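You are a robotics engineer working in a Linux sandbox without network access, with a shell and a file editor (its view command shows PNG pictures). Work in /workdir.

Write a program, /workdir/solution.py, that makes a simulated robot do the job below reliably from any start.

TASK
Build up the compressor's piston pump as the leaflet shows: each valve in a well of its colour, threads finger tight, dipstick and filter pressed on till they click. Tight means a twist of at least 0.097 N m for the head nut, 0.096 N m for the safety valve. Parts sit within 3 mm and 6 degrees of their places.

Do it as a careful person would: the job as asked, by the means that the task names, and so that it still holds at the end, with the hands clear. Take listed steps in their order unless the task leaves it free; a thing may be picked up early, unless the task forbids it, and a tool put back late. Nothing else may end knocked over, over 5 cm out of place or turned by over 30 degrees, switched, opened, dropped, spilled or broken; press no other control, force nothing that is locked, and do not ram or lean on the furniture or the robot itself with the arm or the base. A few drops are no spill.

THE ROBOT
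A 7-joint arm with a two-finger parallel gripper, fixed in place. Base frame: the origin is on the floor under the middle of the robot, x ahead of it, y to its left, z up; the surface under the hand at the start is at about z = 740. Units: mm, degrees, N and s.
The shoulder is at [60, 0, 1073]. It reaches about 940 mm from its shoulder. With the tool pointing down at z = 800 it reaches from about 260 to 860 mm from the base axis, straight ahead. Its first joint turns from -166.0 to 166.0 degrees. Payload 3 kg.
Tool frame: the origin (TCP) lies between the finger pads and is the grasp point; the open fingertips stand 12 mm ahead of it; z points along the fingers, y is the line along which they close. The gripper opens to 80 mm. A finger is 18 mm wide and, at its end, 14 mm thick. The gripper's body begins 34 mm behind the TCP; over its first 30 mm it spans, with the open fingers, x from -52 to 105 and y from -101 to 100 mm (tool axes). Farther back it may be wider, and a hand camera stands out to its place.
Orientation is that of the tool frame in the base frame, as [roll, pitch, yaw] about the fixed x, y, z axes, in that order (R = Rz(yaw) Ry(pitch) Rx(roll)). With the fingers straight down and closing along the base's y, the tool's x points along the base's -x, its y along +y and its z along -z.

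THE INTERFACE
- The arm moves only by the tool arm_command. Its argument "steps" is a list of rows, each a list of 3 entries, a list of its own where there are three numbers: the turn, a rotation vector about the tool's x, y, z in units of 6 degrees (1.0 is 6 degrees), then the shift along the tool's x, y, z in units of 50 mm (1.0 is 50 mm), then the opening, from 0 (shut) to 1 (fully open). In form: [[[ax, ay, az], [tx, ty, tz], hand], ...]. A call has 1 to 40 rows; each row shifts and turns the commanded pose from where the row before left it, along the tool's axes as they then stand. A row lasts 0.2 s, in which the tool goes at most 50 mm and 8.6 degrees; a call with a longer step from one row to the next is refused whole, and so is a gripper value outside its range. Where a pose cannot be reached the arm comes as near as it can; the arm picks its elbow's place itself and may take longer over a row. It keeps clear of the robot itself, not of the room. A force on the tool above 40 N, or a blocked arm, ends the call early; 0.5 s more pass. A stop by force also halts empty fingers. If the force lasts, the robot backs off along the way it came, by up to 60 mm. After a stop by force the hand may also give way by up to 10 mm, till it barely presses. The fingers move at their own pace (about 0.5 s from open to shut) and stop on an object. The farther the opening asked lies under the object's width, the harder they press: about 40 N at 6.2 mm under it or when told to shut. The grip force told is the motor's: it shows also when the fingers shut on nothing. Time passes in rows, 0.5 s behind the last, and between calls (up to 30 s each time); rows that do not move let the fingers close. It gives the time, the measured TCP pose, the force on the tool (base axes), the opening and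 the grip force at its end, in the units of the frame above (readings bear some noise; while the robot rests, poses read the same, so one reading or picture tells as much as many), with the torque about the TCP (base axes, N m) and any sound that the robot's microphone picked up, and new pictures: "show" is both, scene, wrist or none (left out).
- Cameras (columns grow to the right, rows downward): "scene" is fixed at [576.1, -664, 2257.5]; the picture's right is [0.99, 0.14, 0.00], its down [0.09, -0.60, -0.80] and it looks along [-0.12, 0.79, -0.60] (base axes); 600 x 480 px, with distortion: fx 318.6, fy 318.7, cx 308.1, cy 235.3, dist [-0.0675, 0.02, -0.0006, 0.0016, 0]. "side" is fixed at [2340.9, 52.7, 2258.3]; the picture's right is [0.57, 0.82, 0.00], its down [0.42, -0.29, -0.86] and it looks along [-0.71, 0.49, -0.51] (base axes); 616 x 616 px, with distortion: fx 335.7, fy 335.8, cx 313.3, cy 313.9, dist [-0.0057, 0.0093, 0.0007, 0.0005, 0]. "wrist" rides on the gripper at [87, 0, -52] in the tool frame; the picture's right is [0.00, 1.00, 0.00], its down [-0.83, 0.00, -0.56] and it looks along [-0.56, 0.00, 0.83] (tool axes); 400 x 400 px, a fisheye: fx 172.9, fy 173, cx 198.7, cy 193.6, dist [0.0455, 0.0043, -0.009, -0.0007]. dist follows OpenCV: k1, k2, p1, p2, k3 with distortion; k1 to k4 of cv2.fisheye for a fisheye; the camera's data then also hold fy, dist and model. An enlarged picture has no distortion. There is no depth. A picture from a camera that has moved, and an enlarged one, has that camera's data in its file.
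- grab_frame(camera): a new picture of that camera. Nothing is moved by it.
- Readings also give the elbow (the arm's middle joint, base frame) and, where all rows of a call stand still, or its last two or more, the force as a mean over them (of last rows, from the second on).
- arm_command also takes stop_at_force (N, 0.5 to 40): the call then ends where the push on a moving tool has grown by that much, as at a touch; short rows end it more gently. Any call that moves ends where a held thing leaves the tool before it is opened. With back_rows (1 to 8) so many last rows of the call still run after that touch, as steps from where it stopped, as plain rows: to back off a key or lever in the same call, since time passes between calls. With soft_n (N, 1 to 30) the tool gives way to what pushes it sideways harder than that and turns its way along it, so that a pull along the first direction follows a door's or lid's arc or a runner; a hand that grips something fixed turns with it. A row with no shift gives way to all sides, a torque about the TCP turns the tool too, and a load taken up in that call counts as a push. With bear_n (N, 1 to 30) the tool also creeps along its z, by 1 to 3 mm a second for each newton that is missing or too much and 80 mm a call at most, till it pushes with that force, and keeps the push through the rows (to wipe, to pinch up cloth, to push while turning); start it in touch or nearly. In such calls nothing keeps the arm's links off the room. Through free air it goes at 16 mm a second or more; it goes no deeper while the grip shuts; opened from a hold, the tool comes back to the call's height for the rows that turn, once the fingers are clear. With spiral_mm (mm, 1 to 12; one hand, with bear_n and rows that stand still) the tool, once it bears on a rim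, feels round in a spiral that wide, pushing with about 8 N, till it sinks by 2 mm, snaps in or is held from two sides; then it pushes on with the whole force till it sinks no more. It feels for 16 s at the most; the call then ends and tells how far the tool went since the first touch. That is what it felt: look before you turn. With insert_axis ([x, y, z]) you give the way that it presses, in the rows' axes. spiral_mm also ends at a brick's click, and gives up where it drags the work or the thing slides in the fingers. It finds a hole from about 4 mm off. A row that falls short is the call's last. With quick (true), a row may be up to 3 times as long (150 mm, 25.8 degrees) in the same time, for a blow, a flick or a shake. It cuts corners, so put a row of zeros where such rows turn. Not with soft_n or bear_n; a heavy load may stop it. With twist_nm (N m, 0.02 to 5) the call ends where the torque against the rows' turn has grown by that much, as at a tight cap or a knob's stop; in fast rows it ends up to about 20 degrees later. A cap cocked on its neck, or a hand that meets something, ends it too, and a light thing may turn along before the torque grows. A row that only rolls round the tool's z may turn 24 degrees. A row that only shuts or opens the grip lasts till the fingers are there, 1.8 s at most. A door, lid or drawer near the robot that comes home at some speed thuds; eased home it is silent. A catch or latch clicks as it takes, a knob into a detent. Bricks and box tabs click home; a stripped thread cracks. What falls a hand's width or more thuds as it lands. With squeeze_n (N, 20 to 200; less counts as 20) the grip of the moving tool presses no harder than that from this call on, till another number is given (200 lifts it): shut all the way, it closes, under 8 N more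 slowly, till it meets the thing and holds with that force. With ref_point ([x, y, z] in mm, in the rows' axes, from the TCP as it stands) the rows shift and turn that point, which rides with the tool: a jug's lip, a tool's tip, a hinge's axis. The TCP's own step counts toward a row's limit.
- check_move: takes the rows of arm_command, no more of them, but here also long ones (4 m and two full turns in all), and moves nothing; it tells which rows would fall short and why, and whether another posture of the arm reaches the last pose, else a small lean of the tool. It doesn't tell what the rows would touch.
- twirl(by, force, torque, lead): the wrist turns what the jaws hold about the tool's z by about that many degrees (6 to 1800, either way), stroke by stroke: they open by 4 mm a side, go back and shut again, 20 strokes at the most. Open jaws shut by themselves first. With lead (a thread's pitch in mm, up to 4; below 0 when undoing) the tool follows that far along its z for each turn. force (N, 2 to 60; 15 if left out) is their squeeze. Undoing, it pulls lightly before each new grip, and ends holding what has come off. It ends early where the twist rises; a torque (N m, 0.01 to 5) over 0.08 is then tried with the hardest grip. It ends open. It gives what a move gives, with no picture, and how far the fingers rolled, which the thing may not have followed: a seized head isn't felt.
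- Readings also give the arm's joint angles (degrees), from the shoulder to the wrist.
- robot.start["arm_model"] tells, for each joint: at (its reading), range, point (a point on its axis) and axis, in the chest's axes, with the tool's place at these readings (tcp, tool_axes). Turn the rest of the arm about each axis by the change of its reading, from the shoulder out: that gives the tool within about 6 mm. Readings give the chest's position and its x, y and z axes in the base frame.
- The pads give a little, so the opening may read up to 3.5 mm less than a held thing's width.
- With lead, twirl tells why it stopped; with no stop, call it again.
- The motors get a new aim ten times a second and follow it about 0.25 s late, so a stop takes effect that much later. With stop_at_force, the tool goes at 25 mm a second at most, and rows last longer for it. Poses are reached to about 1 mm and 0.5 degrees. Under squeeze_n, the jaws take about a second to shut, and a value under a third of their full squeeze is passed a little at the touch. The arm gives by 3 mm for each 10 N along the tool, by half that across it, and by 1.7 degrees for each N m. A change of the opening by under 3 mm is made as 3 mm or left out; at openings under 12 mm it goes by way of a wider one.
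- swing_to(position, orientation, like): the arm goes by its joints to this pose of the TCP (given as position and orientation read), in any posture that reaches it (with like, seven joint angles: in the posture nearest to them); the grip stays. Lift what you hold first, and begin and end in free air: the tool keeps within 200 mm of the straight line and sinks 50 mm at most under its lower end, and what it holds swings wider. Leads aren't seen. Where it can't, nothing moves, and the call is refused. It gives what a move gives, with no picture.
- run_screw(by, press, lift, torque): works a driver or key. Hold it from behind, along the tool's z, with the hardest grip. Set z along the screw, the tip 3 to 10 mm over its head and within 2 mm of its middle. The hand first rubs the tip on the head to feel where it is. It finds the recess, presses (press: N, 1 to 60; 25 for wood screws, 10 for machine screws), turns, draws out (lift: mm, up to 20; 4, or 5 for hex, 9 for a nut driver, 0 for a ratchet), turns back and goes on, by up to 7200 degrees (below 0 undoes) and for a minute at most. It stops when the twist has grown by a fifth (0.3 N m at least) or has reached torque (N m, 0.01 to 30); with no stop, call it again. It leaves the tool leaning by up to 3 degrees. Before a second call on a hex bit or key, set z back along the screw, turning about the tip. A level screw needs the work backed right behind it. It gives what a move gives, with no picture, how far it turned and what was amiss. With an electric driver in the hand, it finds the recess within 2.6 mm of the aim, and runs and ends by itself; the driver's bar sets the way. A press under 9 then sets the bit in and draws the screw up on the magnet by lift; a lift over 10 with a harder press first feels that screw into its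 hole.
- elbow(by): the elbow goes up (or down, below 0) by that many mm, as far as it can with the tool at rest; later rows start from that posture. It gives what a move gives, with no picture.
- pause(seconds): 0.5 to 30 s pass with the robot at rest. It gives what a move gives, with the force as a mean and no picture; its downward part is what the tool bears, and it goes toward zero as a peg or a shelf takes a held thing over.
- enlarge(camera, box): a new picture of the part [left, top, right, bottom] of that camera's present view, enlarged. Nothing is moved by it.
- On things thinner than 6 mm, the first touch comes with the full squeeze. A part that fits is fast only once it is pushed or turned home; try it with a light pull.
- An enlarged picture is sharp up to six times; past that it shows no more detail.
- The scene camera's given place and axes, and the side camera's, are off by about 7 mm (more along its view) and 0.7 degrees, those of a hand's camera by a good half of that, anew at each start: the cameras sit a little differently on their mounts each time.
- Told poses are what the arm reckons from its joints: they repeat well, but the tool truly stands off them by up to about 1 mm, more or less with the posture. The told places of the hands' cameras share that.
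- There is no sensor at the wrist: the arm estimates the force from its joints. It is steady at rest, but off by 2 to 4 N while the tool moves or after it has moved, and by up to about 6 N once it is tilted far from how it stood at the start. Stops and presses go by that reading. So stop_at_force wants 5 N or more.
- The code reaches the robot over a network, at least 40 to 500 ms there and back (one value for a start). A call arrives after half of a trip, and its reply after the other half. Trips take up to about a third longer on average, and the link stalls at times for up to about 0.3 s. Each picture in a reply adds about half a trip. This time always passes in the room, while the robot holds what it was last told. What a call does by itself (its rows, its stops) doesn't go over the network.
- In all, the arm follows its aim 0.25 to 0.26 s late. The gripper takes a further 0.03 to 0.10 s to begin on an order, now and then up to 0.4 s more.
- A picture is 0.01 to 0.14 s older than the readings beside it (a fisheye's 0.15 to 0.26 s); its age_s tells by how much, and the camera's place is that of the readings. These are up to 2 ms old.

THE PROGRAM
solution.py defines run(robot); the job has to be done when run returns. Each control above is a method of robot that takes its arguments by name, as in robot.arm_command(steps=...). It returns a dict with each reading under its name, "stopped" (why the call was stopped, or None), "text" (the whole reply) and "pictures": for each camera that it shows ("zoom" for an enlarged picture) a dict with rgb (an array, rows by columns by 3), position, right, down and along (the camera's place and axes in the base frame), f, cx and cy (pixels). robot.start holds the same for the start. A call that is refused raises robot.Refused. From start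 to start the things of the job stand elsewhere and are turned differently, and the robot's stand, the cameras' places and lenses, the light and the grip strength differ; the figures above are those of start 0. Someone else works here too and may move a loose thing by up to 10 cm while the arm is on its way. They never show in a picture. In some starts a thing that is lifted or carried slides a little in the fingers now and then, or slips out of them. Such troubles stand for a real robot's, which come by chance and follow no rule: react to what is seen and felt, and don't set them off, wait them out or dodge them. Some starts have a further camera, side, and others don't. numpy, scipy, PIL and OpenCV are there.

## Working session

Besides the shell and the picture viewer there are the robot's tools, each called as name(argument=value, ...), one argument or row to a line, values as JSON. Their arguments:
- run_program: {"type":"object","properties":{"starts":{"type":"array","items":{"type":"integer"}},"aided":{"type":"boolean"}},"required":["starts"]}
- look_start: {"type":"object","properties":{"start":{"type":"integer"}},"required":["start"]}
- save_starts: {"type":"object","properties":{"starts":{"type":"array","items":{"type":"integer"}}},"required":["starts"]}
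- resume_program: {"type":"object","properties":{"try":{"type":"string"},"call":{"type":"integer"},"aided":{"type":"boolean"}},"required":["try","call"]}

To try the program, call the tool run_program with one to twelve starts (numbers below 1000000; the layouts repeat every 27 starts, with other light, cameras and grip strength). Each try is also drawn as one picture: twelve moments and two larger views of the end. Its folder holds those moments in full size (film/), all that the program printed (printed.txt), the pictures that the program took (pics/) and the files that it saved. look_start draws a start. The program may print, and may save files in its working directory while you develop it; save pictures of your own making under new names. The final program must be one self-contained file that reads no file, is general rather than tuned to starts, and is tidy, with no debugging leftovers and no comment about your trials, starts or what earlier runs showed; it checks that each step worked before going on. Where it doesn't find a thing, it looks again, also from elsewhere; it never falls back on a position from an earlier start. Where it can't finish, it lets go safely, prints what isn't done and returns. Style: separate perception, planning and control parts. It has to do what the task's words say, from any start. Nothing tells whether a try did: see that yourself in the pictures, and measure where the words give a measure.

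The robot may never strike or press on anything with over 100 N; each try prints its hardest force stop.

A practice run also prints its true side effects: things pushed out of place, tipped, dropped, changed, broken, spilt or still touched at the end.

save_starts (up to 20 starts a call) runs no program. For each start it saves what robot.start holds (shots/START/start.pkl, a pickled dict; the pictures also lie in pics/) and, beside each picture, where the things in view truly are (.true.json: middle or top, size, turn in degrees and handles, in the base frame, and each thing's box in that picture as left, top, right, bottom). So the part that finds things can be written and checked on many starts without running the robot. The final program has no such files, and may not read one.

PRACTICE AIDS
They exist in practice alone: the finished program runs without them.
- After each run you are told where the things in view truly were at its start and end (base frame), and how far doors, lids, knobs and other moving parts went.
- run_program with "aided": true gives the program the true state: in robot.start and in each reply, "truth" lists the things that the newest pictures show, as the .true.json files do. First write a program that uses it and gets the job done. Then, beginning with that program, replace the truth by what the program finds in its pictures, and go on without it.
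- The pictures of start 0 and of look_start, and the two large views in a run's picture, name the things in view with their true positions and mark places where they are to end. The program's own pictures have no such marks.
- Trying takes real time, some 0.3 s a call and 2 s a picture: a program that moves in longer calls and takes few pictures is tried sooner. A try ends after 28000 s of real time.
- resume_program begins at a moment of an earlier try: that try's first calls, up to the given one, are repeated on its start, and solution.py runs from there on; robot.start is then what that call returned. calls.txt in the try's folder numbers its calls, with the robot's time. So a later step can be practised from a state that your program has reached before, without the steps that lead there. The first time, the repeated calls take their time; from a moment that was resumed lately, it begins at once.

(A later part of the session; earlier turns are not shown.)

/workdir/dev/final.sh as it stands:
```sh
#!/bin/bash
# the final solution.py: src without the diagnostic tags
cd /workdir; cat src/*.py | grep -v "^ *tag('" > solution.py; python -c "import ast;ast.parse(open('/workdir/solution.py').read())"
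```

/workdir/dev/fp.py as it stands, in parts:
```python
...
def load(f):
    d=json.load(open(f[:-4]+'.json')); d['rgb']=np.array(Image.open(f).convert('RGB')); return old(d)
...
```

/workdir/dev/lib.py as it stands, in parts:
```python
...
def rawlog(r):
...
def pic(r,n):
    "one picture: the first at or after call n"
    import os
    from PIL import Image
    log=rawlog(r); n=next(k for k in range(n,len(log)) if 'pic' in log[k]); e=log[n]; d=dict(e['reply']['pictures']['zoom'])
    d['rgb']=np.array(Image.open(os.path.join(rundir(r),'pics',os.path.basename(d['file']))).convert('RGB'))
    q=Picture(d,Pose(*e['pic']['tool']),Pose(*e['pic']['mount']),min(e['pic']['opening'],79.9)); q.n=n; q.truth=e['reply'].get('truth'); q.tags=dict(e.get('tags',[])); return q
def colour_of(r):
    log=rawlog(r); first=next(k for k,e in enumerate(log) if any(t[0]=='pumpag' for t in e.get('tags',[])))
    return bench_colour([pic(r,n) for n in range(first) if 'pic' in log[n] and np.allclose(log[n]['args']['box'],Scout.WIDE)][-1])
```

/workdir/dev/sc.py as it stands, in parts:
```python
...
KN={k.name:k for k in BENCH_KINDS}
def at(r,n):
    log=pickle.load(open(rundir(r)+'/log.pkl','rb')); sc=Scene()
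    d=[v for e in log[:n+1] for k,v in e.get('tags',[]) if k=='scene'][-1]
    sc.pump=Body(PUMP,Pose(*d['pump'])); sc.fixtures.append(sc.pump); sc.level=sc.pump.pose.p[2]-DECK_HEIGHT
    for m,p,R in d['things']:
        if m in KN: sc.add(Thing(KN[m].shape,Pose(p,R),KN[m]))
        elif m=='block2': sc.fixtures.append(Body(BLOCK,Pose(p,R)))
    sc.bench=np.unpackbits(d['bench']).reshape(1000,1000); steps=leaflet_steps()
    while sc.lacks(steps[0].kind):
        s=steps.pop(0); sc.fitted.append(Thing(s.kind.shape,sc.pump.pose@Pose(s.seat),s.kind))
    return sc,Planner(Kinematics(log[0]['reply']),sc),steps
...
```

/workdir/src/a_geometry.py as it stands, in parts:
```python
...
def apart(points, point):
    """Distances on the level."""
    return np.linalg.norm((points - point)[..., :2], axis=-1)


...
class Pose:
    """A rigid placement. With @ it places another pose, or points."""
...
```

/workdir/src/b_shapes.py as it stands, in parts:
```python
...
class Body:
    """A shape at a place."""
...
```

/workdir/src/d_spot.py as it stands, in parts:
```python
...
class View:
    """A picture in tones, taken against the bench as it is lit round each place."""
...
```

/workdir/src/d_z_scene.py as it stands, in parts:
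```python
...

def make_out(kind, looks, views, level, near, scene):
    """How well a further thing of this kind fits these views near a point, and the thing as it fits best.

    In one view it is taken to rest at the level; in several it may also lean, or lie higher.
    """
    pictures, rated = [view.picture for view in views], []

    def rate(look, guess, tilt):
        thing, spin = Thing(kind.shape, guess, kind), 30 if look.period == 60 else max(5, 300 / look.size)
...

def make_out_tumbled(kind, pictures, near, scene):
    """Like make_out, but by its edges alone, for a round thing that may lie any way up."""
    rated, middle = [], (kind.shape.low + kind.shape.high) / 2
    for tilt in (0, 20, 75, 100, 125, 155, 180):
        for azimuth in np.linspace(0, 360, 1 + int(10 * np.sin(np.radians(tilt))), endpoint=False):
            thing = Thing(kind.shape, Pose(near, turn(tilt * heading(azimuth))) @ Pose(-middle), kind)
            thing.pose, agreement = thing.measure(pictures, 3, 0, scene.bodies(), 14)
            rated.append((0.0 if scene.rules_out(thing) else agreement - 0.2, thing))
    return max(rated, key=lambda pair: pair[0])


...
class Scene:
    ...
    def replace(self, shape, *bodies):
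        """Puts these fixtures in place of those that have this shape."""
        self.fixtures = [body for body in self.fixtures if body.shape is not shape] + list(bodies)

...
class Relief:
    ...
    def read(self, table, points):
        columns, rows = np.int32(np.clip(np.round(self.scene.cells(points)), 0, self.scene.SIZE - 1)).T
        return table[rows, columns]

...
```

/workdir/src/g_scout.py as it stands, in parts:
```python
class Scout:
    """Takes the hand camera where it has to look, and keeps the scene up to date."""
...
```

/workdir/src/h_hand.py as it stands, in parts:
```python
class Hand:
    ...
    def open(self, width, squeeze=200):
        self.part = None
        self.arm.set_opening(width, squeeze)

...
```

```bash
cd /workdir && cat dev/mo.py dev/cmp.py; nproc; ls runs | sed 's/_start.*//' | sort | uniq -c | tail -15
```

```text
"replays the close studies of strays"
from sc import *
import os
def cases(r):
    P,log=runpics(r); wide=[p for p in P if np.allclose(log[p.n]['args']['box'],Scout.WIDE)]
    first=next(k for k,e in enumerate(log) if any(t[0]=='pumpag' for t in e.get('tags',[])))
    colour=bench_colour([p for p in wide if p.n<first]); scenes=[n for n,e in enumerate(log) if any(k=='scene' for k,v in e.get('tags',[]))]; conf=[]; seen=[]
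    for n,e in enumerate(log):
        for k,v in e.get('tags',[]):
            if k=='confirm': conf.append(v)
            if k=='studied':
                pics=[p for p in P if n-4<=p.n<=n and 'confirm' not in p.tags and p not in wide]
                nxt=next((m for m in scenes if m>=n),None)
                if len(pics)<2 or nxt is None: continue
                kind=KN[v['kind']]; mid=Body(kind.shape,Pose(*v['pose'])).middle
                if any(kk is kind and np.linalg.norm(m-mid)<12 and n-nn<400 for kk,m,nn in seen): continue
                seen.append((kind,mid,n))
                c=min((c for c in conf[-40:] if c['kind']==v['kind']),key=lambda c:np.linalg.norm(c['at']-mid))
                try: sc,_,steps=at(r,nxt)
                except Exception: continue
                sc.colour=colour; sc.loose=[o for o in sc.loose if not(o.kind is kind and np.linalg.norm(o.middle-mid)<12)]
                T=[t for p in pics for t in p.truth or [] if t['name'].split()[-1]==kind.name.split()[-1] and ('valve' not in kind.name or t['name'][0]=={'b':'i','r':'d','s':'s'}[kind.name[0]])] if 'plate' not in kind.name else [t for p in pics for t in p.truth or [] if t['name']=='valve plate']
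                t=min(T,key=lambda t:np.linalg.norm(t['centre']-mid),default=None)
                yield dict(r=r,n=n,kind=kind,pics=pics,level=c['level'],near=mid,sc=sc,fit=v['fit'],t=t)
def job(r):
    out=[]
    for c in cases(r):
        if ONLY and not ONLY(c): continue
        views=[View(p,c['sc'].colour,c['sc'].level) for p in c['pics']]; t0=time.time()
        fit,th=make_out(c['kind'],c['kind'].looks,views,c['level'],c['near'],c['sc'])
        t=c['t']; old=t and np.linalg.norm(t['centre']-c['near']); err=t and th and np.linalg.norm(t['centre']-th.middle)
        out.append((r,c['n'],c['kind'].name,c['fit'],fit,old,err,t and t['tilt'],th and th.pose.tilt,(c['sc'].pump.pose.inverse()@c['near']).round(),time.time()-t0))
    return out
ONLY=None
if __name__=='__main__':
    from multiprocessing import Pool
    R=[d.split('/')[-1].replace('_start','.') for a in sys.argv[2:] for d in sorted(glob.glob(f'../runs/{a}*'))]
    with Pool(2) as p: O=[x for o in p.map(job,R,1) for x in o]
    pickle.dump(O,open(sys.argv[1],'wb'))
"cmp.py kind: wide likeness and confirm fit at the true place, as logged and with the present source"
from lib import *
import os,collections
kind=[k for k in BENCH_KINDS if k.name==sys.argv[1]][0]
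for k in kind.looks: print(round(k.resting.tilt),collections.Counter(k.paints),len(k.around),k.resting.p)
T=[];F=[]
for d in sorted(glob.glob('/workdir/runs/04[69]_start*')):
    r=os.path.basename(d).replace('_start','.'); log=rawlog(r); col=None; k=0
    for n,e in enumerate(log):
        for t,v in e.get('tags',[]):
            if t=='confirm' and v['kind']==kind.name and (v['fit']>0.2) and k<9:
                p=pic(r,n); col=colour_of(r) if col is None else col; sc=Scene(); sc.colour=col; sc.level=740.
                pump=[w for x in log for u,w in x.get('tags',[]) if u=='scene'][0]['pump']; sc.pump=Body(PUMP,Pose(*pump)); sc.fixtures.append(sc.pump); sc.level=sc.pump.pose.p[2]-DECK_HEIGHT
                looks=kind.looks[:1] if n<80 else kind.looks; k+=1
                fit,th=make_out(kind,looks,[View(p,col,sc.level)],v['level'],v['at'],sc)
                true=any(x['name']==kind.name and apart(np.array(x['centre']),v['at'])<30 for x in p.truth or [])
                w=next(j for j in range(n,0,-1) if 'pic' in log[j] and np.allclose(log[j]['args']['box'],Scout.WIDE))
                V=View(pic(r,w),col,sc.level); lk=max([s for look in looks for s,q in V.spot(look,v['level'],1,lambda pts:apart(pts,v['at'])<20)] or [0])
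                (T if true else F).append((v['fit'],fit,v['wide'],lk))
for name,A in (('true',T),('false',F)):
    A=np.array(A); print(name,len(A)); [print('  ',t,np.percentile(A[:,i],[0,10,50,90,100])) for i,t in enumerate(('old fit','new fit','old wide','new wide'))] if len(A) else 0
2
     12 046
      1 047
      1 048
     12 049
     12 050
     12 051
     12 052
      2 054
      2 055
      8 056
      1 058
     12 059
      1 060
      1 061
      8 062
```

```bash
cd /workdir && cat > dev/tw2.py <<'E'
from sc import *
import os
old_ns=dict(globals()); src=open('/workdir/src_old12/d_z_scene.py').read()
exec(src[src.index('def make_out('):src.index('def make_out_tumbled')],old_ns); old_make=old_ns['make_out']
def name_ok(t,kind):
    n=t['name']
    if 'plate' in kind.name: return n=='valve plate'
    if n.split()[-1]!=kind.name.split()[-1]: return False
    return 'valve' not in kind.name or n[0]=={'b':'i','r':'d','s':'s'}[kind.name[0]]
def job(r):
    out=[]
    try: log=rawlog(r); col=colour_of(r)
    except Exception as e: return out
    conf=[]; k=0
    for n,e in enumerate(log):
        tags=e.get('tags',[])
        conf+=[v for t,v in tags if t=='confirm']
        st=[v for t,v in tags if t=='studied']
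        if len(st)!=1 or any(t=='confirm' for t,_ in tags) or 'pic' not in e: continue
        prev=[m for m in range(n-5,n) if 'pic' in log[m] and not log[m].get('tags') and not np.allclose(log[m]['args']['box'],Scout.WIDE)]
        if not prev: continue
        v=st[0]; kind=KN[v['kind']]; mid=Body(kind.shape,Pose(*v['pose'])).middle
        c=min((c for c in conf[-40:] if c['kind']==v['kind']),key=lambda c:np.linalg.norm(c['at']-mid))
        try: sc,_,_=at(r,n)
        except Exception: continue
        sc.loose=[o for o in sc.loose if o.kind is not kind and apart(o.middle,mid)>40]
        P=[pic(r,prev[-1]),pic(r,n)]; V=[View(p,col,sc.level) for p in P]
        T=[t for p in P for t in p.truth or [] if name_ok(t,kind)]
        t=min(T,key=lambda t:np.linalg.norm(t['centre']-mid),default=None)
        res=[]
        for f in(old_make,make_out):
            fit,th=f(kind,kind.looks,V,c['level'],c['at'],sc)
            res+=[fit,np.linalg.norm(t['centre']-th.middle) if t and th else 999,th.pose.tilt if th else -1]
        out.append((r,n,kind.name,v['fit'],t and t['tilt'],*res)); k+=1
        if k>=9: break
    return out
if __name__=='__main__':
    from multiprocessing import Pool
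    R=[os.path.basename(d).replace('_start','.') for a in sys.argv[1:] for d in sorted(glob.glob(f'/workdir/runs/{a}*')) if os.path.exists(d+'/log.pkl')]
    with Pool(2) as p: O=[x for o in p.imap(job,R) for x in o]
    pickle.dump(O,open('/workdir/dev/tw2.pkl','wb'))
E
export OMP_NUM_THREADS=1 OPENBLAS_NUM_THREADS=1; time timeout 570 python dev/tw2.py 062 2>&1 | tail -5
```

```text
real	6m30.467s
user	11m29.210s
sys	0m14.117s
```

```bash
cd /workdir && cat > dev/tw3.py <<'E'
import pickle
O=pickle.load(open('/workdir/dev/tw2.pkl','rb')); print(len(O))
for o in O:
    r,n,k,f,tt,f0,e0,t0,f1,e1,t1=o
    if abs(f0-f1)>0.02 or abs(e0-e1)>1: print(r,n,k,'log %.2f'%f,'true tilt',tt,'| old %.2f err %.1f tilt %.0f | new %.2f err %.1f tilt %.0f'%(f0,e0,t0,f1,e1,t1))
print('true cases',[(round(o[5],2),round(o[8],2)) for o in O if min(o[6],o[9])<6])
print('false cases',[(round(o[5],2),round(o[8],2)) for o in O if min(o[6],o[9])>=6])
E
python dev/tw3.py
```

```text
54
062.229 634 head nut log 0.05 true tilt 0 | old 0.05 err 10.2 tilt 90 | new 0.09 err 10.3 tilt 90
062.229 645 head nut log 0.04 true tilt 0 | old 0.05 err 10.8 tilt 90 | new 0.08 err 11.3 tilt 180
062.231 180 blue valve log 0.20 true tilt 101 | old 0.22 err 338.3 tilt 15 | new 0.19 err 336.4 tilt 9
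062.231 223 blue valve log 0.06 true tilt 101 | old 0.09 err 229.9 tilt 92 | new 0.12 err 230.0 tilt 101
062.231 239 blue valve log 0.10 true tilt 101 | old 0.09 err 257.5 tilt 101 | new 0.10 err 285.2 tilt 101
062.65 505 head nut log 0.55 true tilt 90 | old 0.55 err 1.7 tilt 92 | new 0.57 err 1.2 tilt 90
062.65 547 head nut log 0.55 true tilt 90 | old 0.55 err 1.2 tilt 87 | new 0.59 err 1.1 tilt 90
062.65 568 head nut log 0.59 true tilt 90 | old 0.59 err 1.1 tilt 90 | new 0.63 err 1.1 tilt 90
true cases [(np.float64(0.71), np.float64(0.71)), (np.float64(0.8), np.float64(0.8)), (np.float64(0.65), np.float64(0.64)), (np.float64(0.79), np.float64(0.79)), (np.float64(0.68), np.float64(0.68)), (np.float64(0.59), np.float64(0.59)), (np.float64(0.79), np.float64(0.79)), (np.float64(0.68), np.float64(0.69)), (np.float64(0.59), np.float64(0.6)), (np.float64(0.65), np.float64(0.66)), (np.float64(0.51), np.float64(0.51)), (np.float64(0.52), np.float64(0.52)), (np.float64(0.61), np.float64(0.61)), (np.float64(0.64), np.float64(0.64)), (np.float64(0.74), np.float64(0.74)), (np.float64(0.76), np.float64(0.75)), (np.float64(0.59), np.float64(0.6)), (np.float64(0.7), np.float64(0.7)), (np.float64(0.8), np.float64(0.8)), (np.float64(0.86), np.float64(0.86)), (np.float64(0.69), np.float64(0.69)), (np.float64(0.7), np.float64(0.7)), (np.float64(0.62), np.float64(0.62)), (np.float64(0.65), np.float64(0.66)), (np.float64(0.71), np.float64(0.71)), (np.float64(0.72), np.float64(0.72)), (np.float64(0.78), np.float64(0.78)), (np.float64(0.59), np.float64(0.59)), (np.float64(0.52), np.float64(0.52)), (np.float64(0.55), np.float64(0.56)), (np.float64(0.52), np.float64(0.52)), (np.float64(0.74), np.float64(0.76)), (np.float64(0.89), np.float64(0.89)), (np.float64(0.69), np.float64(0.69)), (np.float64(0.64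), np.float64(0.63)), (np.float64(0.53), np.float64(0.54)), (np.float64(0.55), np.float64(0.56)), (np.float64(0.55), np.float64(0.57)), (np.float64(0.58), np.float64(0.58)), (np.float64(0.55), np.float64(0.59)), (np.float64(0.59), np.float64(0.63)), (np.float64(0.53), np.float64(0.53)), (np.float64(0.65), np.float64(0.65))]
false cases [(np.float64(0.52), np.float64(0.52)), (np.float64(0.05), np.float64(0.09)), (np.float64(0.05), np.float64(0.08)), (np.float64(0.1), np.float64(0.1)), (np.float64(0.22), np.float64(0.19)), (np.float64(0.16), np.float64(0.16)), (np.float64(0.09), np.float64(0.12)), (np.float64(0.19), np.float64(0.19)), (np.float64(0.09), np.float64(0.1)), (np.float64(0.1), np.float64(0.1)), (np.float64(0.29), np.float64(0.29))]
```

```bash
cd /workdir && dev/final.sh && awk 'length>120{print FILENAME": "FNR": "length}' solution.py; grep -n "_XP\|tag(\|diag(\|truth\|open(\|pickle" solution.py | grep -v "is_open(\|_open(" ; python -m pyflakes solution.py 2>&1 | head; python -c "
import time;t=time.time()
import solution; print('import ok %.1fs'%(time.time()-t))"; diff final_v3.py solution.py; cp solution.py final_v4.py; md5sum solution.py; ls runs | sed 's/.*_start//' | sort -n | uniq | tr '\n' ' '
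```

```text
66:    return turn(azimuth * Z) @ np.diag([-1.0, 1.0, -1.0])
672:            change = -np.linalg.solve(weighted @ slopes + np.diag(prior),
853:    mean, scatter = np.zeros(6), np.diag(spread ** 2)
2231:    def open(self, width, squeeze=200):
2236:        self.open(self.grasp.width + 2 * gap)
2258:        self.open(2)
2298:            self.open(wide, self.FINGER_TIGHT)
2304:            self.open(wide, self.FINGER_TIGHT)
2401:            hand.open(max(hand.grasp.width, arm.opening) + 6)
2509:            self.hand.open(step.fitting[0].width + 2 * step.gap)
python3.13: No module named pyflakes
import ok 1.7s
902c902
<     for look in looks:
---
>     for look, view in itertools.product(looks, views):
904,905c904
<             return ((apart(points, near) < look.size / 2 + 20)
<                     & ~scene.covers(points + 3 * Z, pictures[0].camera.p))
---
>             return (apart(points, near) < look.size / 2 + 20) & scene.may_show(kind, points, view.picture.camera.p)
907c906
<         for _, seen in views[0].spot(look, level, 1, is_open):
---
>         for _, seen in view.spot(look, level, 1, is_open):
969a969,974
>     def may_show(self, kind, points, eye):
>         """Tells for each point whether a further thing of this kind could be seen there from the eye."""
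>         behind = points + 10 * unit(points - eye)
>         twins = [twin.hides(behind, eye) for twin in self.loose + self.fitted if twin.kind is kind]
>         return ~np.any([self.covers(points + 3 * Z, eye), *twins], axis=0)
> 
1370a1376
>     LOW = 50.0  # a way that climbs no more than this is a low one
1476,1477c1482,1483
<     def placing(self, part, hold, opening, step, seat):
<         """A pose on bare bench for a part so held, if possible one from which it can be fitted."""
---
>     def resting_places(self, part, hold, opening):
>         """Poses on bare bench in which a part so held can be let go; the best first."""
1484d1489
<         fallback = None
1494,1500c1499,1519
<                     rated += [(rating - lift / 5, body)] if rating else []
<             for _, body in sorted(rated, key=lambda pair: -pair[0])[:2]:
<                 fallback = fallback or body.pose
<                 if not rests_so(part.kind, body.pose, self.scene.level) or self.fitting(
<                         Thing(part.shape, body.pose, part.kind), step, seat):
<                     return body.pose
<         return fallback
---
>                     rated += [(rating - lift / 5, body.pose)] if rating else []
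>             yield from [pose for _, pose in sorted(rated, key=lambda pair: -pair[0])[:4]]
> 
>     def placing(self, start, part, hold, grasp, step, seat):
>         """A pose on bare bench for a part so held, or None.
> 
>         If possible it is one from which the part can be fitted, and to which it can be carried low.
>         """
>         fallback, rated = None, []
>         for pose in self.resting_places(part, hold, grasp.opening):
>             fallback = fallback or pose
>             if rests_so(part.kind, pose, self.scene.level) and not self.fitting(
>                     Thing(part.shape, pose, part.kind), step, seat):
>                 continue
>             goal = pose @ hold.inverse()
>             way = self.carrying(start, goal, part, hold, grasp.width)
>             climb = (max(tool.p[2] for tool in way) if way else ALOFT) - max(start.p[2], goal.p[2])
>             rated.append((-climb - 3 * len(rated), pose))
>             if climb < self.LOW or len(rated) == 12:
>                 break
>         return best_of(rated)[1] or fallback
2410c2429
<         target = self.planner.placing(part, hand.held, hand.grasp.opening, step, seat)
---
>         target = self.planner.placing(self.arm.aim, part, hand.held, hand.grasp, step, seat)
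b3a3042992d9282afcc956b453149c35  solution.py
0 1 2 3 4 5 6 7 8 9 10 11 12 13 14 15 16 17 18 19 20 21 22 23 24 25 26 27 28 29 30 31 32 33 34 35 36 37 38 39 41 42 43 44 45 46 47 48 49 50 51 52 53 54 55 56 57 58 59 60 61 62 63 64 65 66 67 69 70 71 72 73 74 75 76 77 78 79 86 94 95 97 108 116 200 201 202 203 204 205 206 207 208 209 210 211 212 213 214 215 216 217 218 219 220 221 222 223 224 225 226 227 228 229 230 231 232 233 234 235 236 240 
```

run_program(
  starts=[237,238,239,241,242,243,244,245,246,247,248,249],
  aided=false,
)

```text
start 237: the program ran to its end; ended at 1145 s after 603 calls; force stops 0; side effects: none; picture: runs/063_start237/film.png
truly, at the start (base frame, mm): copper gasket middle [8.0, 589.0, 755.0], turned -57.0 degrees; valve plate middle [132.0, 769.0, 745.0], turned 142.0 degrees; delivery valve middle [444.0, 412.0, 747.0], turned 151.0 degrees; delivery valve middle [611.0, 284.0, 747.0], turned -88.0 degrees; intake valve middle [456.0, 119.0, 747.0], turned -10.0 degrees; intake valve middle [255.0, 319.0, 747.0], turned 148.0 degrees; head gasket middle [88.0, 642.0, 755.0], turned -57.0 degrees; cylinder head middle [459.0, 282.0, 767.0], turned -178.0 degrees; pleated element middle [188.0, 389.0, 751.0], turned -66.0 degrees; head nut middle [5.0, 491.0, 745.0], turned 34.0 degrees; head nut middle [541.0, 477.0, 745.0], turned 130.0 degrees; pump dipstick middle [94.0, 448.0, 750.0], turned -135.0 degrees; safety valve middle [-121.0, 625.0, 793.0], turned -47.0 degrees; filter base middle [349.0, 624.0, 749.0], turned -149.0 degrees; filter cover middle [391.0, 138.0, 754.0], turned -54.0 degrees; gasket rest middle [48.0, 615.0, 747.0], turned -57.0 degrees
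truly, at the end (base frame, mm): copper gasket middle [283.0, 495.0, 853.0], turned -45.0 degrees; valve plate middle [283.0, 495.0, 859.0], turned -45.0 degrees; delivery valve middle [288.0, 473.0, 864.0], turned 112.0 degrees; delivery valve middle [260.0, 501.0, 864.0], turned 19.0 degrees; intake valve middle [306.0, 490.0, 864.0], turned 71.0 degrees; intake valve middle [277.0, 519.0, 864.0], turned 155.0 degrees; head gasket middle [283.0, 495.0, 864.0], turned -45.0 degrees; cylinder head middle [284.0, 495.0, 892.0], turned -45.0 degrees; pleated element middle [272.0, 508.0, 923.0], turned -22.0 degrees; head nut middle [309.0, 442.0, 896.0], turned 141.0 degrees; head nut middle [332.0, 472.0, 896.0], turned 0.0 degrees; head nut middle [230.0, 521.0, 896.0], turned -72.0 degrees; head nut middle [260.0, 544.0, 896.0], turned -157.0 degrees; pump dipstick middle [351.0, 426.0, 798.0], turned -9.0 degrees; safety valve middle [301.0, 478.0, 918.0], turned 45.0 degrees; filter base middle [272.0, 507.0, 916.0], turned -135.0 degrees

start 238: the program ran to its end; ended at 1496 s after 753 calls; force stops 0; side effects: none; picture: runs/063_start238/film.png
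truly, at the start (base frame, mm): copper gasket middle [119.0, 529.0, 755.0], turned -53.0 degrees; valve plate middle [331.0, 626.0, 745.0], turned -3.0 degrees; delivery valve middle [545.0, 122.0, 747.0], turned -85.0 degrees; delivery valve middle [580.0, 92.0, 747.0], turned -80.0 degrees; intake valve middle [476.0, 222.0, 747.0], turned 170.0 degrees; intake valve middle [657.0, 143.0, 747.0], turned 156.0 degrees; head gasket middle [196.0, 586.0, 755.0], turned -53.0 degrees; cylinder head middle [632.0, 352.0, 767.0], turned 66.0 degrees; pleated element middle [635.0, 24.0, 751.0], turned 40.0 degrees; head nut middle [572.0, 437.0, 745.0], turned 39.0 degrees; head nut middle [333.0, 324.0, 745.0], turned -71.0 degrees; head nut middle [295.0, 352.0, 745.0], turned 50.0 degrees; head nut middle [209.0, 465.0, 745.0], turned 179.0 degrees; pump dipstick middle [290.0, 448.0, 750.0], turned -163.0 degrees; safety valve middle [87.0, 702.0, 793.0], turned -83.0 degrees; filter base middle [712.0, 271.0, 749.0], turned -3.0 degrees
truly, at the end (base frame, mm): copper gasket middle [423.0, 425.0, 853.0], turned -45.0 degrees; valve plate middle [425.0, 425.0, 858.0], turned -45.0 degrees; delivery valve middle [402.0, 430.0, 864.0], turned -57.0 degrees; delivery valve middle [431.0, 402.0, 864.0], turned -83.0 degrees; intake valve middle [420.0, 448.0, 864.0], turned -163.0 degrees; intake valve middle [448.0, 419.0, 864.0], turned -170.0 degrees; head gasket middle [425.0, 424.0, 864.0], turned -45.0 degrees; cylinder head middle [424.0, 425.0, 892.0], turned -45.0 degrees; pleated element middle [412.0, 436.0, 923.0], turned 126.0 degrees; head nut middle [450.0, 371.0, 896.0], turned 77.0 degrees; head nut middle [371.0, 451.0, 896.0], turned 92.0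 degrees; head nut middle [474.0, 402.0, 896.0], turned 175.0 degrees; head nut middle [401.0, 474.0, 896.0], turned -145.0 degrees; pump dipstick middle [493.0, 356.0, 798.0], turned -42.0 degrees; safety valve middle [440.0, 408.0, 918.0], turned -45.0 degrees; filter base middle [412.0, 437.0, 916.0], turned 28.0 degrees
The dipstick: it is not where it was.
The filter base: it is not where it was.
The filter element: it slipped out of the fingers.
The filter element: it cannot be made out between the fingers.

start 239: the program ran to its end; ended at 1660 s after 755 calls; force stops 1, the hardest at 40 N; side effects: none; picture: runs/063_start239/film.png
truly, at the start (base frame, mm): copper gasket middle [64.0, 561.0, 755.0], turned -43.0 degrees; valve plate middle [285.0, 670.0, 745.0], turned 30.0 degrees; delivery valve middle [373.0, 313.0, 747.0], turned -77.0 degrees; delivery valve middle [404.0, 209.0, 747.0], turned 133.0 degrees; intake valve middle [618.0, 305.0, 747.0], turned -76.0 degrees; intake valve middle [326.0, 355.0, 747.0], turned 124.0 degrees; head gasket middle [129.0, 632.0, 755.0], turned -43.0 degrees; cylinder head middle [711.0, 344.0, 767.0], turned 116.0 degrees; pleated element middle [495.0, 70.0, 751.0], turned -148.0 degrees; head nut middle [442.0, 179.0, 745.0], turned -48.0 degrees; head nut middle [372.0, 646.0, 745.0], turned 108.0 degrees; head nut middle [499.0, 257.0, 745.0], turned 55.0 degrees; pump dipstick middle [1.0, 532.0, 750.0], turned -155.0 degrees; safety valve middle [192.0, 704.0, 793.0], turned -45.0 degrees; filter base middle [505.0, 365.0, 749.0], turned 110.0 degrees; filter cover middle [565.0, 135.0, 754.0], turned -176.0 degrees
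truly, at the end (base frame, mm): copper gasket middle [354.0, 495.0, 853.0], turned -45.0 degrees; valve plate middle [353.0, 496.0, 859.0], turned -45.0 degrees; delivery valve middle [359.0, 473.0, 864.0], turned -85.0 degrees; delivery valve middle [330.0, 501.0, 864.0], turned 71.0 degrees; intake valve middle [376.0, 490.0, 864.0], turned -47.0 degrees; intake valve middle [348.0, 518.0, 864.0], turned 138.0 degrees; head gasket middle [354.0, 495.0, 864.0], turned -45.0 degrees; cylinder head middle [353.0, 496.0, 892.0], turned -45.0 degrees; pleated element middle [342.0, 508.0, 923.0], turned -122.0 degrees; head nut middle [403.0, 473.0, 896.0], turned -121.0 degrees; head nut middle [331.0, 545.0, 896.0], turned 14.0 degrees; head nut middle [300.0, 521.0, 896.0], turned -139.0 degrees; head nut middle [380.0, 442.0, 896.0], turned -158.0 degrees; pump dipstick middle [422.0, 427.0, 798.0], turned 93.0 degrees; safety valve middle [370.0, 479.0, 918.0], turned 45.0 degrees; filter base middle [341.0, 508.0, 916.0], turned 123.0 degrees
The dipstick: it slipped out of the fingers.
The valve plate: something is in the way of the fingers.
The filter element: it slipped out of the fingers.

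start 241: the program ran to its end; ended at 1519 s after 746 calls; force stops 0; side effects: none; picture: runs/063_start241/film.png
truly, at the start (base frame, mm): copper gasket middle [-11.0, 651.0, 755.0], turned -41.0 degrees; valve plate middle [181.0, 779.0, 745.0], turned -105.0 degrees; delivery valve middle [87.0, 569.0, 747.0], turned 180.0 degrees; delivery valve middle [607.0, 585.0, 747.0], turned -100.0 degrees; intake valve middle [220.0, 401.0, 747.0], turned -118.0 degrees; intake valve middle [353.0, 303.0, 747.0], turned -125.0 degrees; head gasket middle [52.0, 724.0, 755.0], turned -41.0 degrees; cylinder head middle [521.0, 344.0, 767.0], turned 104.0 degrees; pleated element middle [402.0, 395.0, 751.0], turned -155.0 degrees; pump dipstick middle [123.0, 628.0, 750.0], turned 56.0 degrees; safety valve middle [-8.0, 823.0, 793.0], turned -49.0 degrees; filter base middle [93.0, 477.0, 749.0], turned 156.0 degrees; filter cover middle [440.0, 511.0, 754.0], turned 6.0 degrees; gasket rest middle [21.0, 687.0, 747.0], turned -41.0 degrees
truly, at the end (base frame, mm): copper gasket middle [282.0, 566.0, 853.0], turned -45.0 degrees; valve plate middle [283.0, 566.0, 858.0], turned -45.0 degrees; head gasket middle [283.0, 566.0, 864.0], turned -45.0 degrees; cylinder head middle [283.0, 566.0, 892.0], turned -45.0 degrees; head nut middle [309.0, 513.0, 896.0], turned -7.0 degrees; head nut middle [230.0, 592.0, 896.0], turned -140.0 degrees; head nut middle [332.0, 543.0, 896.0], turned 170.0 degrees; pump dipstick middle [351.0, 497.0, 798.0], turned -10.0 degrees; safety valve middle [300.0, 549.0, 918.0], turned -75.0 degrees; filter base middle [271.0, 578.0, 916.0], turned 141.0 degrees; filter cover middle [271.0, 578.0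, 926.0], turned -40.0 degrees; leaflet middle [450.0, 805.0, 873.0], turned -44.0 degrees; gasket rest middle [21.0, 687.0, 747.0], turned -41.0 degrees
The red valve: it has slid too far in the fingers.
The head nut: it slipped out of the fingers.

start 242: the program ran to its end; ended at 1730 s after 766 calls; force stops 1, the hardest at 40 N; side effects: none; picture: runs/063_start242/film.png
truly, at the start (base frame, mm): copper gasket middle [36.0, 575.0, 755.0], turned -56.0 degrees; valve plate middle [175.0, 459.0, 745.0], turned 61.0 degrees; delivery valve middle [573.0, 491.0, 747.0], turned 82.0 degrees; delivery valve middle [452.0, 199.0, 747.0], turned 168.0 degrees; intake valve middle [716.0, 346.0, 747.0], turned 54.0 degrees; intake valve middle [361.0, 172.0, 747.0], turned -165.0 degrees; head gasket middle [116.0, 629.0, 755.0], turned -56.0 degrees; cylinder head middle [474.0, 333.0, 767.0], turned 106.0 degrees; pleated element middle [208.0, 367.0, 751.0], turned -12.0 degrees; head nut middle [231.0, 415.0, 745.0], turned 2.0 degrees; head nut middle [280.0, 373.0, 745.0], turned 6.0 degrees; head nut middle [321.0, 365.0, 745.0], turned -180.0 degrees; pump dipstick middle [223.0, 674.0, 750.0], turned -134.0 degrees; safety valve middle [85.0, 827.0, 793.0], turned -29.0 degrees; filter base middle [495.0, 553.0, 749.0], turned 3.0 degrees; filter cover middle [599.0, 217.0, 754.0], turned 156.0 degrees
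truly, at the end (base frame, mm): copper gasket middle [354.0, 495.0, 853.0], turned -45.0 degrees; valve plate middle [354.0, 494.0, 859.0], turned -45.0 degrees; delivery valve middle [331.0, 499.0, 864.0], turned 73.0 degrees; delivery valve middle [359.0, 472.0, 864.0], turned 174.0 degrees; intake valve middle [376.0, 489.0, 864.0], turned 78.0 degrees; intake valve middle [349.0, 518.0, 864.0], turned 114.0 degrees; head gasket middle [354.0, 494.0, 864.0], turned -45.0 degrees; cylinder head middle [353.0, 495.0, 892.0], turned -45.0 degrees; pleated element middle [341.0, 507.0, 923.0], turned 65.0 degrees; head nut middle [331.0, 544.0, 896.0], turned 72.0 degrees; head nut middle [380.0, 442.0, 896.0], turned -102.0 degrees; head nut middle [403.0, 472.0, 896.0], turned -62.0 degrees; head nut middle [301.0, 521.0, 896.0], turned -21.0 degrees; pump dipstick middle [422.0, 426.0, 798.0], turned -10.0 degrees; safety valve middle [370.0, 478.0, 918.0], turned -14.0 degrees; filter base middle [341.0, 507.0, 916.0], turned 17.0 degrees
The copper gasket: it slipped out of the fingers.
The copper gasket: it is not where it was.
The head nut: it slipped out of the fingers.
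The filter element: it cannot be made out between the fingers.

start 243: the program ran to its end; ended at 1403 s after 642 calls; force stops 0; side effects: none; picture: runs/063_start243/film.png
truly, at the start (base frame, mm): copper gasket middle [88.0, 481.0, 755.0], turned -46.0 degrees; valve plate middle [317.0, 739.0, 745.0], turned -150.0 degrees; delivery valve middle [257.0, 482.0, 747.0], turned -173.0 degrees; delivery valve middle [758.0, 172.0, 747.0], turned 129.0 degrees; intake valve middle [566.0, 274.0, 747.0], turned -20.0 degrees; intake valve middle [302.0, 253.0, 747.0], turned 45.0 degrees; head gasket middle [157.0, 548.0, 755.0], turned -46.0 degrees; cylinder head middle [615.0, 148.0, 767.0], turned -135.0 degrees; pleated element middle [487.0, 229.0, 751.0], turned 71.0 degrees; head nut middle [330.0, 349.0, 745.0], turned 162.0 degrees; head nut middle [362.0, 249.0, 745.0], turned -137.0 degrees; head nut middle [509.0, 100.0, 745.0], turned 14.0 degrees; pump dipstick middle [-29.0, 677.0, 750.0], turned 128.0 degrees; safety valve middle [117.0, 704.0, 793.0], turned -28.0 degrees; filter base middle [726.0, 67.0, 749.0], turned 106.0 degrees; filter cover middle [752.0, 304.0, 754.0], turned -50.0 degrees
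truly, at the end (base frame, mm): valve plate middle [424.0, 425.0, 859.0], turned -45.0 degrees; cylinder head middle [424.0, 424.0, 892.0], turned -45.0 degrees; head nut middle [401.0, 474.0, 896.0], turned -75.0 degrees; head nut middle [474.0, 402.0, 896.0], turned -58.0 degrees; head nut middle [450.0, 371.0, 896.0], turned 143.0 degrees; head nut middle [371.0, 451.0, 896.0], turned -137.0 degrees; pump dipstick middle [493.0, 356.0, 798.0], turned -41.0 degrees; safety valve middle [441.0, 407.0, 918.0], turned 75.0 degrees; filter base middle [412.0, 436.0, 916.0], turned 150.0 degrees; filter cover middle [412.0, 436.0, 926.0], turned -38.0 degrees; leaflet middle [682.0, 609.0, 873.0], turned -47.0 degrees; gasket rest middle [122.0, 515.0, 747.0], turned -46.0 degrees

start 244: the program ran to its end; ended at 1910 s after 869 calls; force stops 0; side effects: none; picture: runs/063_start244/film.png
truly, at the start (base frame, mm): copper gasket middle [160.0, 421.0, 755.0], turned -46.0 degrees; valve plate middle [422.0, 560.0, 745.0], turned 44.0 degrees; delivery valve middle [654.0, -47.0, 747.0], turned 171.0 degrees; intake valve middle [379.0, 276.0, 747.0], turned 132.0 degrees; intake valve middle [844.0, 275.0, 747.0], turned 31.0 degrees; head gasket middle [229.0, 489.0, 755.0], turned -46.0 degrees; cylinder head middle [659.0, 43.0, 767.0], turned -44.0 degrees; pleated element middle [721.0, 118.0, 751.0], turned 21.0 degrees; head nut middle [557.0, 182.0, 745.0], turned -176.0 degrees; head nut middle [418.0, 320.0, 745.0], turned -105.0 degrees; head nut middle [337.0, 498.0, 745.0], turned 144.0 degrees; head nut middle [604.0, 392.0, 745.0], turned 147.0 degrees; pump dipstick middle [341.0, 584.0, 750.0], turned -59.0 degrees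; filter base middle [467.0, 184.0, 749.0], turned 80.0 degrees; filter cover middle [662.0, 235.0, 754.0], turned 113.0 degrees
truly, at the end (base frame, mm): copper gasket middle [495.0, 354.0, 853.0], turned -45.0 degrees; valve plate middle [495.0, 353.0, 859.0], turned -45.0 degrees; delivery valve middle [501.0, 330.0, 864.0], turned -153.0 degrees; intake valve middle [518.0, 348.0, 864.0], turned 150.0 degrees; intake valve middle [490.0, 376.0, 864.0], turned -72.0 degrees; head gasket middle [495.0, 354.0, 864.0], turned -45.0 degrees; cylinder head middle [496.0, 354.0, 892.0], turned -45.0 degrees; pleated element middle [484.0, 365.0, 923.0], turned 51.0 degrees; head nut middle [521.0, 301.0, 896.0], turned -54.0 degrees; head nut middle [472.0, 403.0, 896.0], turned 40.0 degrees; head nut middle [544.0, 331.0, 896.0], turned -6.0 degrees; head nut middle [442.0, 380.0, 896.0], turned -105.0 degrees; pump dipstick middle [563.0, 285.0, 798.0], turned -47.0 degrees; safety valve middle [513.0, 337.0, 918.0], turned 7.0 degrees; filter base middle [484.0, 366.0, 916.0], turned 95.0 degrees; filter cover middle [484.0, 366.0, 926.0], turned 175.0 degrees
The head nut: it slipped out of the fingers.
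The blue valve: it slipped out of the fingers.
The head nut: it slipped out of the fingers.
The head nut: it slipped out of the fingers.

start 245: the program ran to its end; ended at 1430 s after 660 calls; force stops 0; side effects: none; picture: runs/063_start245/film.png
truly, at the start (base frame, mm): copper gasket middle [222.0, 575.0, 755.0], turned -38.0 degrees; valve plate middle [371.0, 737.0, 745.0], turned -170.0 degrees; delivery valve middle [624.0, 570.0, 747.0], turned -125.0 degrees; delivery valve middle [483.0, 334.0, 747.0], turned 142.0 degrees; intake valve middle [664.0, 323.0, 747.0], turned -16.0 degrees; intake valve middle [763.0, 191.0, 747.0], turned -151.0 degrees; head gasket middle [282.0, 650.0, 755.0], turned -38.0 degrees; cylinder head middle [793.0, 337.0, 767.0], turned 30.0 degrees; pleated element middle [679.0, 162.0, 751.0], turned 74.0 degrees; head nut middle [562.0, 155.0, 745.0], turned -84.0 degrees; pump dipstick middle [403.0, 412.0, 750.0], turned -58.0 degrees; safety valve middle [149.0, 754.0, 793.0], turned -52.0 degrees; filter base middle [706.0, 425.0, 749.0], turned 143.0 degrees; filter cover middle [501.0, 216.0, 754.0], turned 163.0 degrees
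truly, at the end (base frame, mm): copper gasket middle [494.0, 495.0, 853.0], turned -45.0 degrees; valve plate middle [495.0, 495.0, 859.0], turned -45.0 degrees; delivery valve middle [473.0, 501.0, 864.0], turned -177.0 degrees; delivery valve middle [501.0, 472.0, 864.0], turned 132.0 degrees; intake valve middle [518.0, 489.0, 864.0], turned 6.0 degrees; intake valve middle [490.0, 518.0, 864.0], turned -102.0 degrees; head gasket middle [494.0, 495.0, 864.0], turned -45.0 degrees; cylinder head middle [495.0, 496.0, 892.0], turned -45.0 degrees; pleated element middle [483.0, 507.0, 923.0], turned 105.0 degrees; head nut middle [521.0, 442.0, 896.0], turned 79.0 degrees; head nut middle [442.0, 521.0, 896.0], turned 148.0 degrees; head nut middle [544.0, 473.0, 896.0], turned 118.0 degrees; pump dipstick middle [563.0, 427.0, 798.0], turned -69.0 degrees; safety valve middle [512.0, 479.0, 918.0], turned 15.0 degrees; filter base middle [483.0, 508.0, 916.0], turned 157.0 degrees; filter cover middle [483.0, 508.0, 926.0], turned 179.0 degrees
The blue valve: it is not where it was.

start 246: the program ran to its end; ended at 1427 s after 698 calls; force stops 0; side effects: none; picture: runs/063_start246/film.png
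truly, at the start (base frame, mm): copper gasket middle [150.0, 497.0, 755.0], turned -50.0 degrees; valve plate middle [290.0, 664.0, 745.0], turned 41.0 degrees; delivery valve middle [418.0, 129.0, 747.0], turned -24.0 degrees; delivery valve middle [565.0, 45.0, 747.0], turned -49.0 degrees; intake valve middle [802.0, 343.0, 747.0], turned 156.0 degrees; intake valve middle [664.0, 225.0, 747.0], turned -130.0 degrees; head gasket middle [223.0, 559.0, 755.0], turned -50.0 degrees; cylinder head middle [489.0, 228.0, 767.0], turned -88.0 degrees; pleated element middle [598.0, 434.0, 751.0], turned -77.0 degrees; head nut middle [268.0, 760.0, 745.0], turned 19.0 degrees; head nut middle [319.0, 215.0, 745.0], turned 137.0 degrees; head nut middle [258.0, 417.0, 745.0], turned -153.0 degrees; head nut middle [241.0, 308.0, 745.0], turned -89.0 degrees; pump dipstick middle [-3.0, 592.0, 750.0], turned -116.0 degrees; safety valve middle [105.0, 675.0, 793.0], turned -45.0 degrees; filter base middle [635.0, 11.0, 749.0], turned -158.0 degrees
truly, at the end (base frame, mm): copper gasket middle [425.0, 424.0, 853.0], turned -45.0 degrees; valve plate middle [425.0, 424.0, 859.0], turned -45.0 degrees; head gasket middle [425.0, 424.0, 864.0], turned -45.0 degrees; cylinder head middle [425.0, 424.0, 892.0], turned -45.0 degrees; pleated element middle [413.0, 436.0, 923.0], turned -63.0 degrees; head nut middle [474.0, 402.0, 896.0], turned 119.0 degrees; head nut middle [371.0, 450.0, 896.0], turned -84.0 degrees; head nut middle [450.0, 371.0, 896.0], turned 18.0 degrees; pump dipstick middle [493.0, 356.0, 798.0], turned -25.0 degrees; safety valve middle [442.0, 407.0, 918.0], turned 15.0 degrees; filter base middle [413.0, 436.0, 916.0], turned -115.0 degrees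; filter cover middle [413.0, 436.0, 926.0], turned -58.0 degrees; gasket rest middle [186.0, 528.0, 747.0], turned -50.0 degrees; leaflet middle [563.0, 725.0, 873.0], turned -38.0 degrees
The blue valve: it slipped out of the fingers.
The cylinder head: it slipped out of the fingers.

start 247: the program ran to its end; ended at 1892 s after 816 calls; force stops 0; side effects: none; picture: runs/063_start247/film.png
truly, at the start (base frame, mm): copper gasket middle [163.0, 572.0, 755.0], turned -54.0 degrees; valve plate middle [306.0, 418.0, 745.0], turned 134.0 degrees; delivery valve middle [649.0, 485.0, 747.0], turned -148.0 degrees; delivery valve middle [640.0, 255.0, 747.0], turned 115.0 degrees; intake valve middle [674.0, 213.0, 747.0], turned -172.0 degrees; intake valve middle [447.0, 299.0, 747.0], turned 88.0 degrees; head gasket middle [240.0, 628.0, 755.0], turned -54.0 degrees; cylinder head middle [775.0, 307.0, 767.0], turned 141.0 degrees; pleated element middle [543.0, 321.0, 751.0], turned -136.0 degrees; pump dipstick middle [443.0, 693.0, 750.0], turned -146.0 degrees; safety valve middle [245.0, 780.0, 793.0], turned -29.0 degrees; filter base middle [698.0, 434.0, 749.0], turned -168.0 degrees; filter cover middle [690.0, 39.0, 754.0], turned -147.0 degrees; gasket rest middle [201.0, 600.0, 747.0], turned -54.0 degrees
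truly, at the end (base frame, mm): copper gasket middle [495.0, 495.0, 853.0], turned -45.0 degrees; valve plate middle [494.0, 495.0, 859.0], turned -45.0 degrees; head gasket middle [495.0, 495.0, 864.0], turned -45.0 degrees; cylinder head middle [495.0, 496.0, 892.0], turned -45.0 degrees; head nut middle [544.0, 473.0, 896.0], turned 119.0 degrees; head nut middle [521.0, 442.0, 896.0], turned -39.0 degrees; head nut middle [442.0, 521.0, 896.0], turned -94.0 degrees; pump dipstick middle [563.0, 427.0, 798.0], turned -56.0 degrees; safety valve middle [512.0, 479.0, 918.0], turned 75.0 degrees; filter base middle [483.0, 508.0, 916.0], turned -138.0 degrees; filter cover middle [483.0, 508.0, 926.0], turned -103.0 degrees; leaflet middle [719.0, 694.0, 873.0], turned -48.0 degrees; gasket rest middle [201.0, 600.0, 747.0], turned -54.0 degrees
The filter base: it slipped out of the fingers.
The filter base: it slipped out of the fingers.
The filter element: it slipped out of the fingers.

start 248: the program ran to its end; ended at 1391 s after 650 calls; force stops 0; side effects: none; picture: runs/063_start248/film.png
truly, at the start (base frame, mm): copper gasket middle [295.0, 338.0, 755.0], turned -43.0 degrees; valve plate middle [401.0, 687.0, 745.0], turned -25.0 degrees; delivery valve middle [423.0, 190.0, 747.0], turned 133.0 degrees; delivery valve middle [844.0, 247.0, 747.0], turned 179.0 degrees; intake valve middle [555.0, 67.0, 747.0], turned 155.0 degrees; intake valve middle [671.0, -119.0, 747.0], turned 62.0 degrees; head gasket middle [361.0, 408.0, 755.0], turned -43.0 degrees; cylinder head middle [774.0, 139.0, 767.0], turned 19.0 degrees; pleated element middle [711.0, -28.0, 751.0], turned 166.0 degrees; head nut middle [476.0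, 211.0, 745.0], turned -69.0 degrees; head nut middle [587.0, 38.0, 745.0], turned 9.0 degrees; pump dipstick middle [437.0, 555.0, 750.0], turned 104.0 degrees; safety valve middle [142.0, 461.0, 793.0], turned -74.0 degrees; filter base middle [678.0, 374.0, 749.0], turned -153.0 degrees; filter cover middle [791.0, -120.0, 754.0], turned -96.0 degrees; gasket rest middle [328.0, 373.0, 747.0], turned -43.0 degrees
truly, at the end (base frame, mm): copper gasket middle [566.0, 283.0, 853.0], turned -45.0 degrees; valve plate middle [566.0, 283.0, 858.0], turned -45.0 degrees; delivery valve middle [571.0, 260.0, 864.0], turned 135.0 degrees; delivery valve middle [543.0, 288.0, 864.0], turned 146.0 degrees; intake valve middle [590.0, 277.0, 864.0], turned 156.0 degrees; intake valve middle [561.0, 306.0, 864.0], turned 107.0 degrees; head gasket middle [566.0, 283.0, 864.0], turned -45.0 degrees; cylinder head middle [565.0, 283.0, 892.0], turned -45.0 degrees; pleated element middle [554.0, 295.0, 923.0], turned -165.0 degrees; head nut middle [615.0, 260.0, 896.0], turned -39.0 degrees; head nut middle [513.0, 309.0, 896.0], turned 60.0 degrees; head nut middle [592.0, 230.0, 896.0], turned 135.0 degrees; pump dipstick middle [634.0, 215.0, 798.0], turned -100.0 degrees; safety valve middle [582.0, 266.0, 918.0], turned 4.0 degrees; filter base middle [553.0, 296.0, 916.0], turned -153.0 degrees; filter cover middle [553.0, 296.0, 926.0], turned -36.0 degrees
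The red valve: it is not where it was.
The valve plate: it slipped out of the fingers.

start 249: the program ran to its end; ended at 1426 s after 667 calls; force stops 1, the hardest at 40 N; side effects: none; picture: runs/063_start249/film.png
truly, at the start (base frame, mm): copper gasket middle [163.0, 626.0, 755.0], turned -32.0 degrees; valve plate middle [23.0, 731.0, 745.0], turned 118.0 degrees; delivery valve middle [428.0, 383.0, 747.0], turned 125.0 degrees; delivery valve middle [758.0, 283.0, 747.0], turned -27.0 degrees; intake valve middle [567.0, 452.0, 747.0], turned 119.0 degrees; intake valve middle [468.0, 335.0, 747.0], turned -81.0 degrees; head gasket middle [213.0, 708.0, 755.0], turned -32.0 degrees; cylinder head middle [753.0, 385.0, 767.0], turned -119.0 degrees; pleated element middle [578.0, 588.0, 751.0], turned 116.0 degrees; head nut middle [496.0, 278.0, 745.0], turned -5.0 degrees; pump dipstick middle [341.0, 775.0, 750.0], turned 152.0 degrees; safety valve middle [265.0, 794.0, 793.0], turned -14.0 degrees; filter base middle [602.0, 144.0, 749.0], turned -72.0 degrees; filter cover middle [555.0, 300.0, 754.0], turned 36.0 degrees; gasket rest middle [188.0, 667.0, 747.0], turned -32.0 degrees
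truly, at the end (base frame, mm): copper gasket middle [425.0, 566.0, 853.0], turned -45.0 degrees; valve plate middle [424.0, 567.0, 859.0], turned -45.0 degrees; delivery valve middle [430.0, 544.0, 864.0], turned 116.0 degrees; delivery valve middle [402.0, 572.0, 864.0], turned -21.0 degrees; intake valve middle [419.0, 590.0, 864.0], turned 117.0 degrees; intake valve middle [448.0, 561.0, 864.0], turned -73.0 degrees; head gasket middle [424.0, 565.0, 864.0], turned -45.0 degrees; cylinder head middle [425.0, 566.0, 892.0], turned -45.0 degrees; pleated element middle [413.0, 578.0, 923.0], turned 130.0 degrees; head nut middle [371.0, 592.0, 896.0], turned 35.0 degrees; head nut middle [474.0, 543.0, 896.0], turned -5.0 degrees; head nut middle [450.0, 513.0, 896.0], turned 139.0 degrees; pump dipstick middle [493.0, 497.0, 799.0], turned -16.0 degrees; safety valve middle [442.0, 549.0, 918.0], turned -16.0 degrees; filter base middle [413.0, 578.0, 916.0], turned -27.0 degrees; filter cover middle [413.0, 578.0, 926.0], turned 68.0 degrees
```

```bash
cd /workdir && cat dev/chk.py; ls runs/063_start237 runs/063_start237/film; for s in 237 238 239 241 242 243 244 245 246 247 248 249; do echo "$s: $(grep -c . runs/063_start$s/printed.txt) lines, notdone: $(grep -ci 'not done' runs/063_start$s/printed.txt)"; done; python dev/chk.py 063_start237 063_start238 063_start239 063_start241 063_start242 063_start243
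```

```text
"per run: the last close picture of the valve plate (before the head gasket) and the last picture"
import sys,glob,cv2,json,numpy as np
W=300; rows=[]
for d in sys.argv[1:]:
    F=sorted(glob.glob(f'/workdir/runs/{d}/pics/*_zoom.png'),key=lambda f:int(f.split('/')[-1].split('_')[0])); best=[]
    for f in F:
        im=cv2.imread(f); h=cv2.cvtColor(im,cv2.COLOR_BGR2HSV)
        def blobs(m): 
            n,_,st,_=cv2.connectedComponentsWithStats(cv2.morphologyEx(np.uint8(m),cv2.MORPH_OPEN,np.ones((3,3)))); return st[1:,4]
        blue=(h[...,0]>100)&(h[...,0]<128)&(h[...,1]>150)&(h[...,2]>120); 
        best.append(blue.mean())
    best=np.array(best); idx=[i for i in np.flatnonzero(best>0.012) if json.load(open(F[i][:-3]+'json'))['position'][2]>930]
    pick=[F[idx[-2]],F[idx[-1]],F[-1]]; T=[]
    for f in pick:
        im=cv2.imread(f); s=W/max(im.shape[:2]); im=cv2.resize(im,None,fx=s,fy=s,interpolation=cv2.INTER_AREA)
        t=np.zeros((W,W,3),np.uint8); t[:im.shape[0],:im.shape[1]]=im[:W,:W]; cv2.putText(t,d[-3:]+' '+f.split('/')[-1][:3],(3,14),0,.5,(0,255,255),1); T.append(t)
    rows.append(np.hstack(T))
while len(rows)%2: rows.append(rows[0]*0)
cv2.imwrite('/workdir/view/a.png',np.vstack([np.hstack(rows[i:i+2]) for i in range(0,len(rows),2)]))
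runs/063_start237:
calls.txt
film
film.png
pics
printed.txt
solution.py

runs/063_start237/film:
00_0s.png
01_36s.png
02_79s.png
03_128s.png
04_196s.png
05_285s.png
06_352s.png
07_500s.png
08_700s.png
09_863s.png
10_1011s.png
11_1145s.png
237: 0 lines, notdone: 0
238: 4 lines, notdone: 0
239: 3 lines, notdone: 0
241: 2 lines, notdone: 0
242: 4 lines, notdone: 0
243: 0 lines, notdone: 0
244: 4 lines, notdone: 0
245: 1 lines, notdone: 0
246: 2 lines, notdone: 0
247: 3 lines, notdone: 0
248: 2 lines, notdone: 0
249: 0 lines, notdone: 0
```

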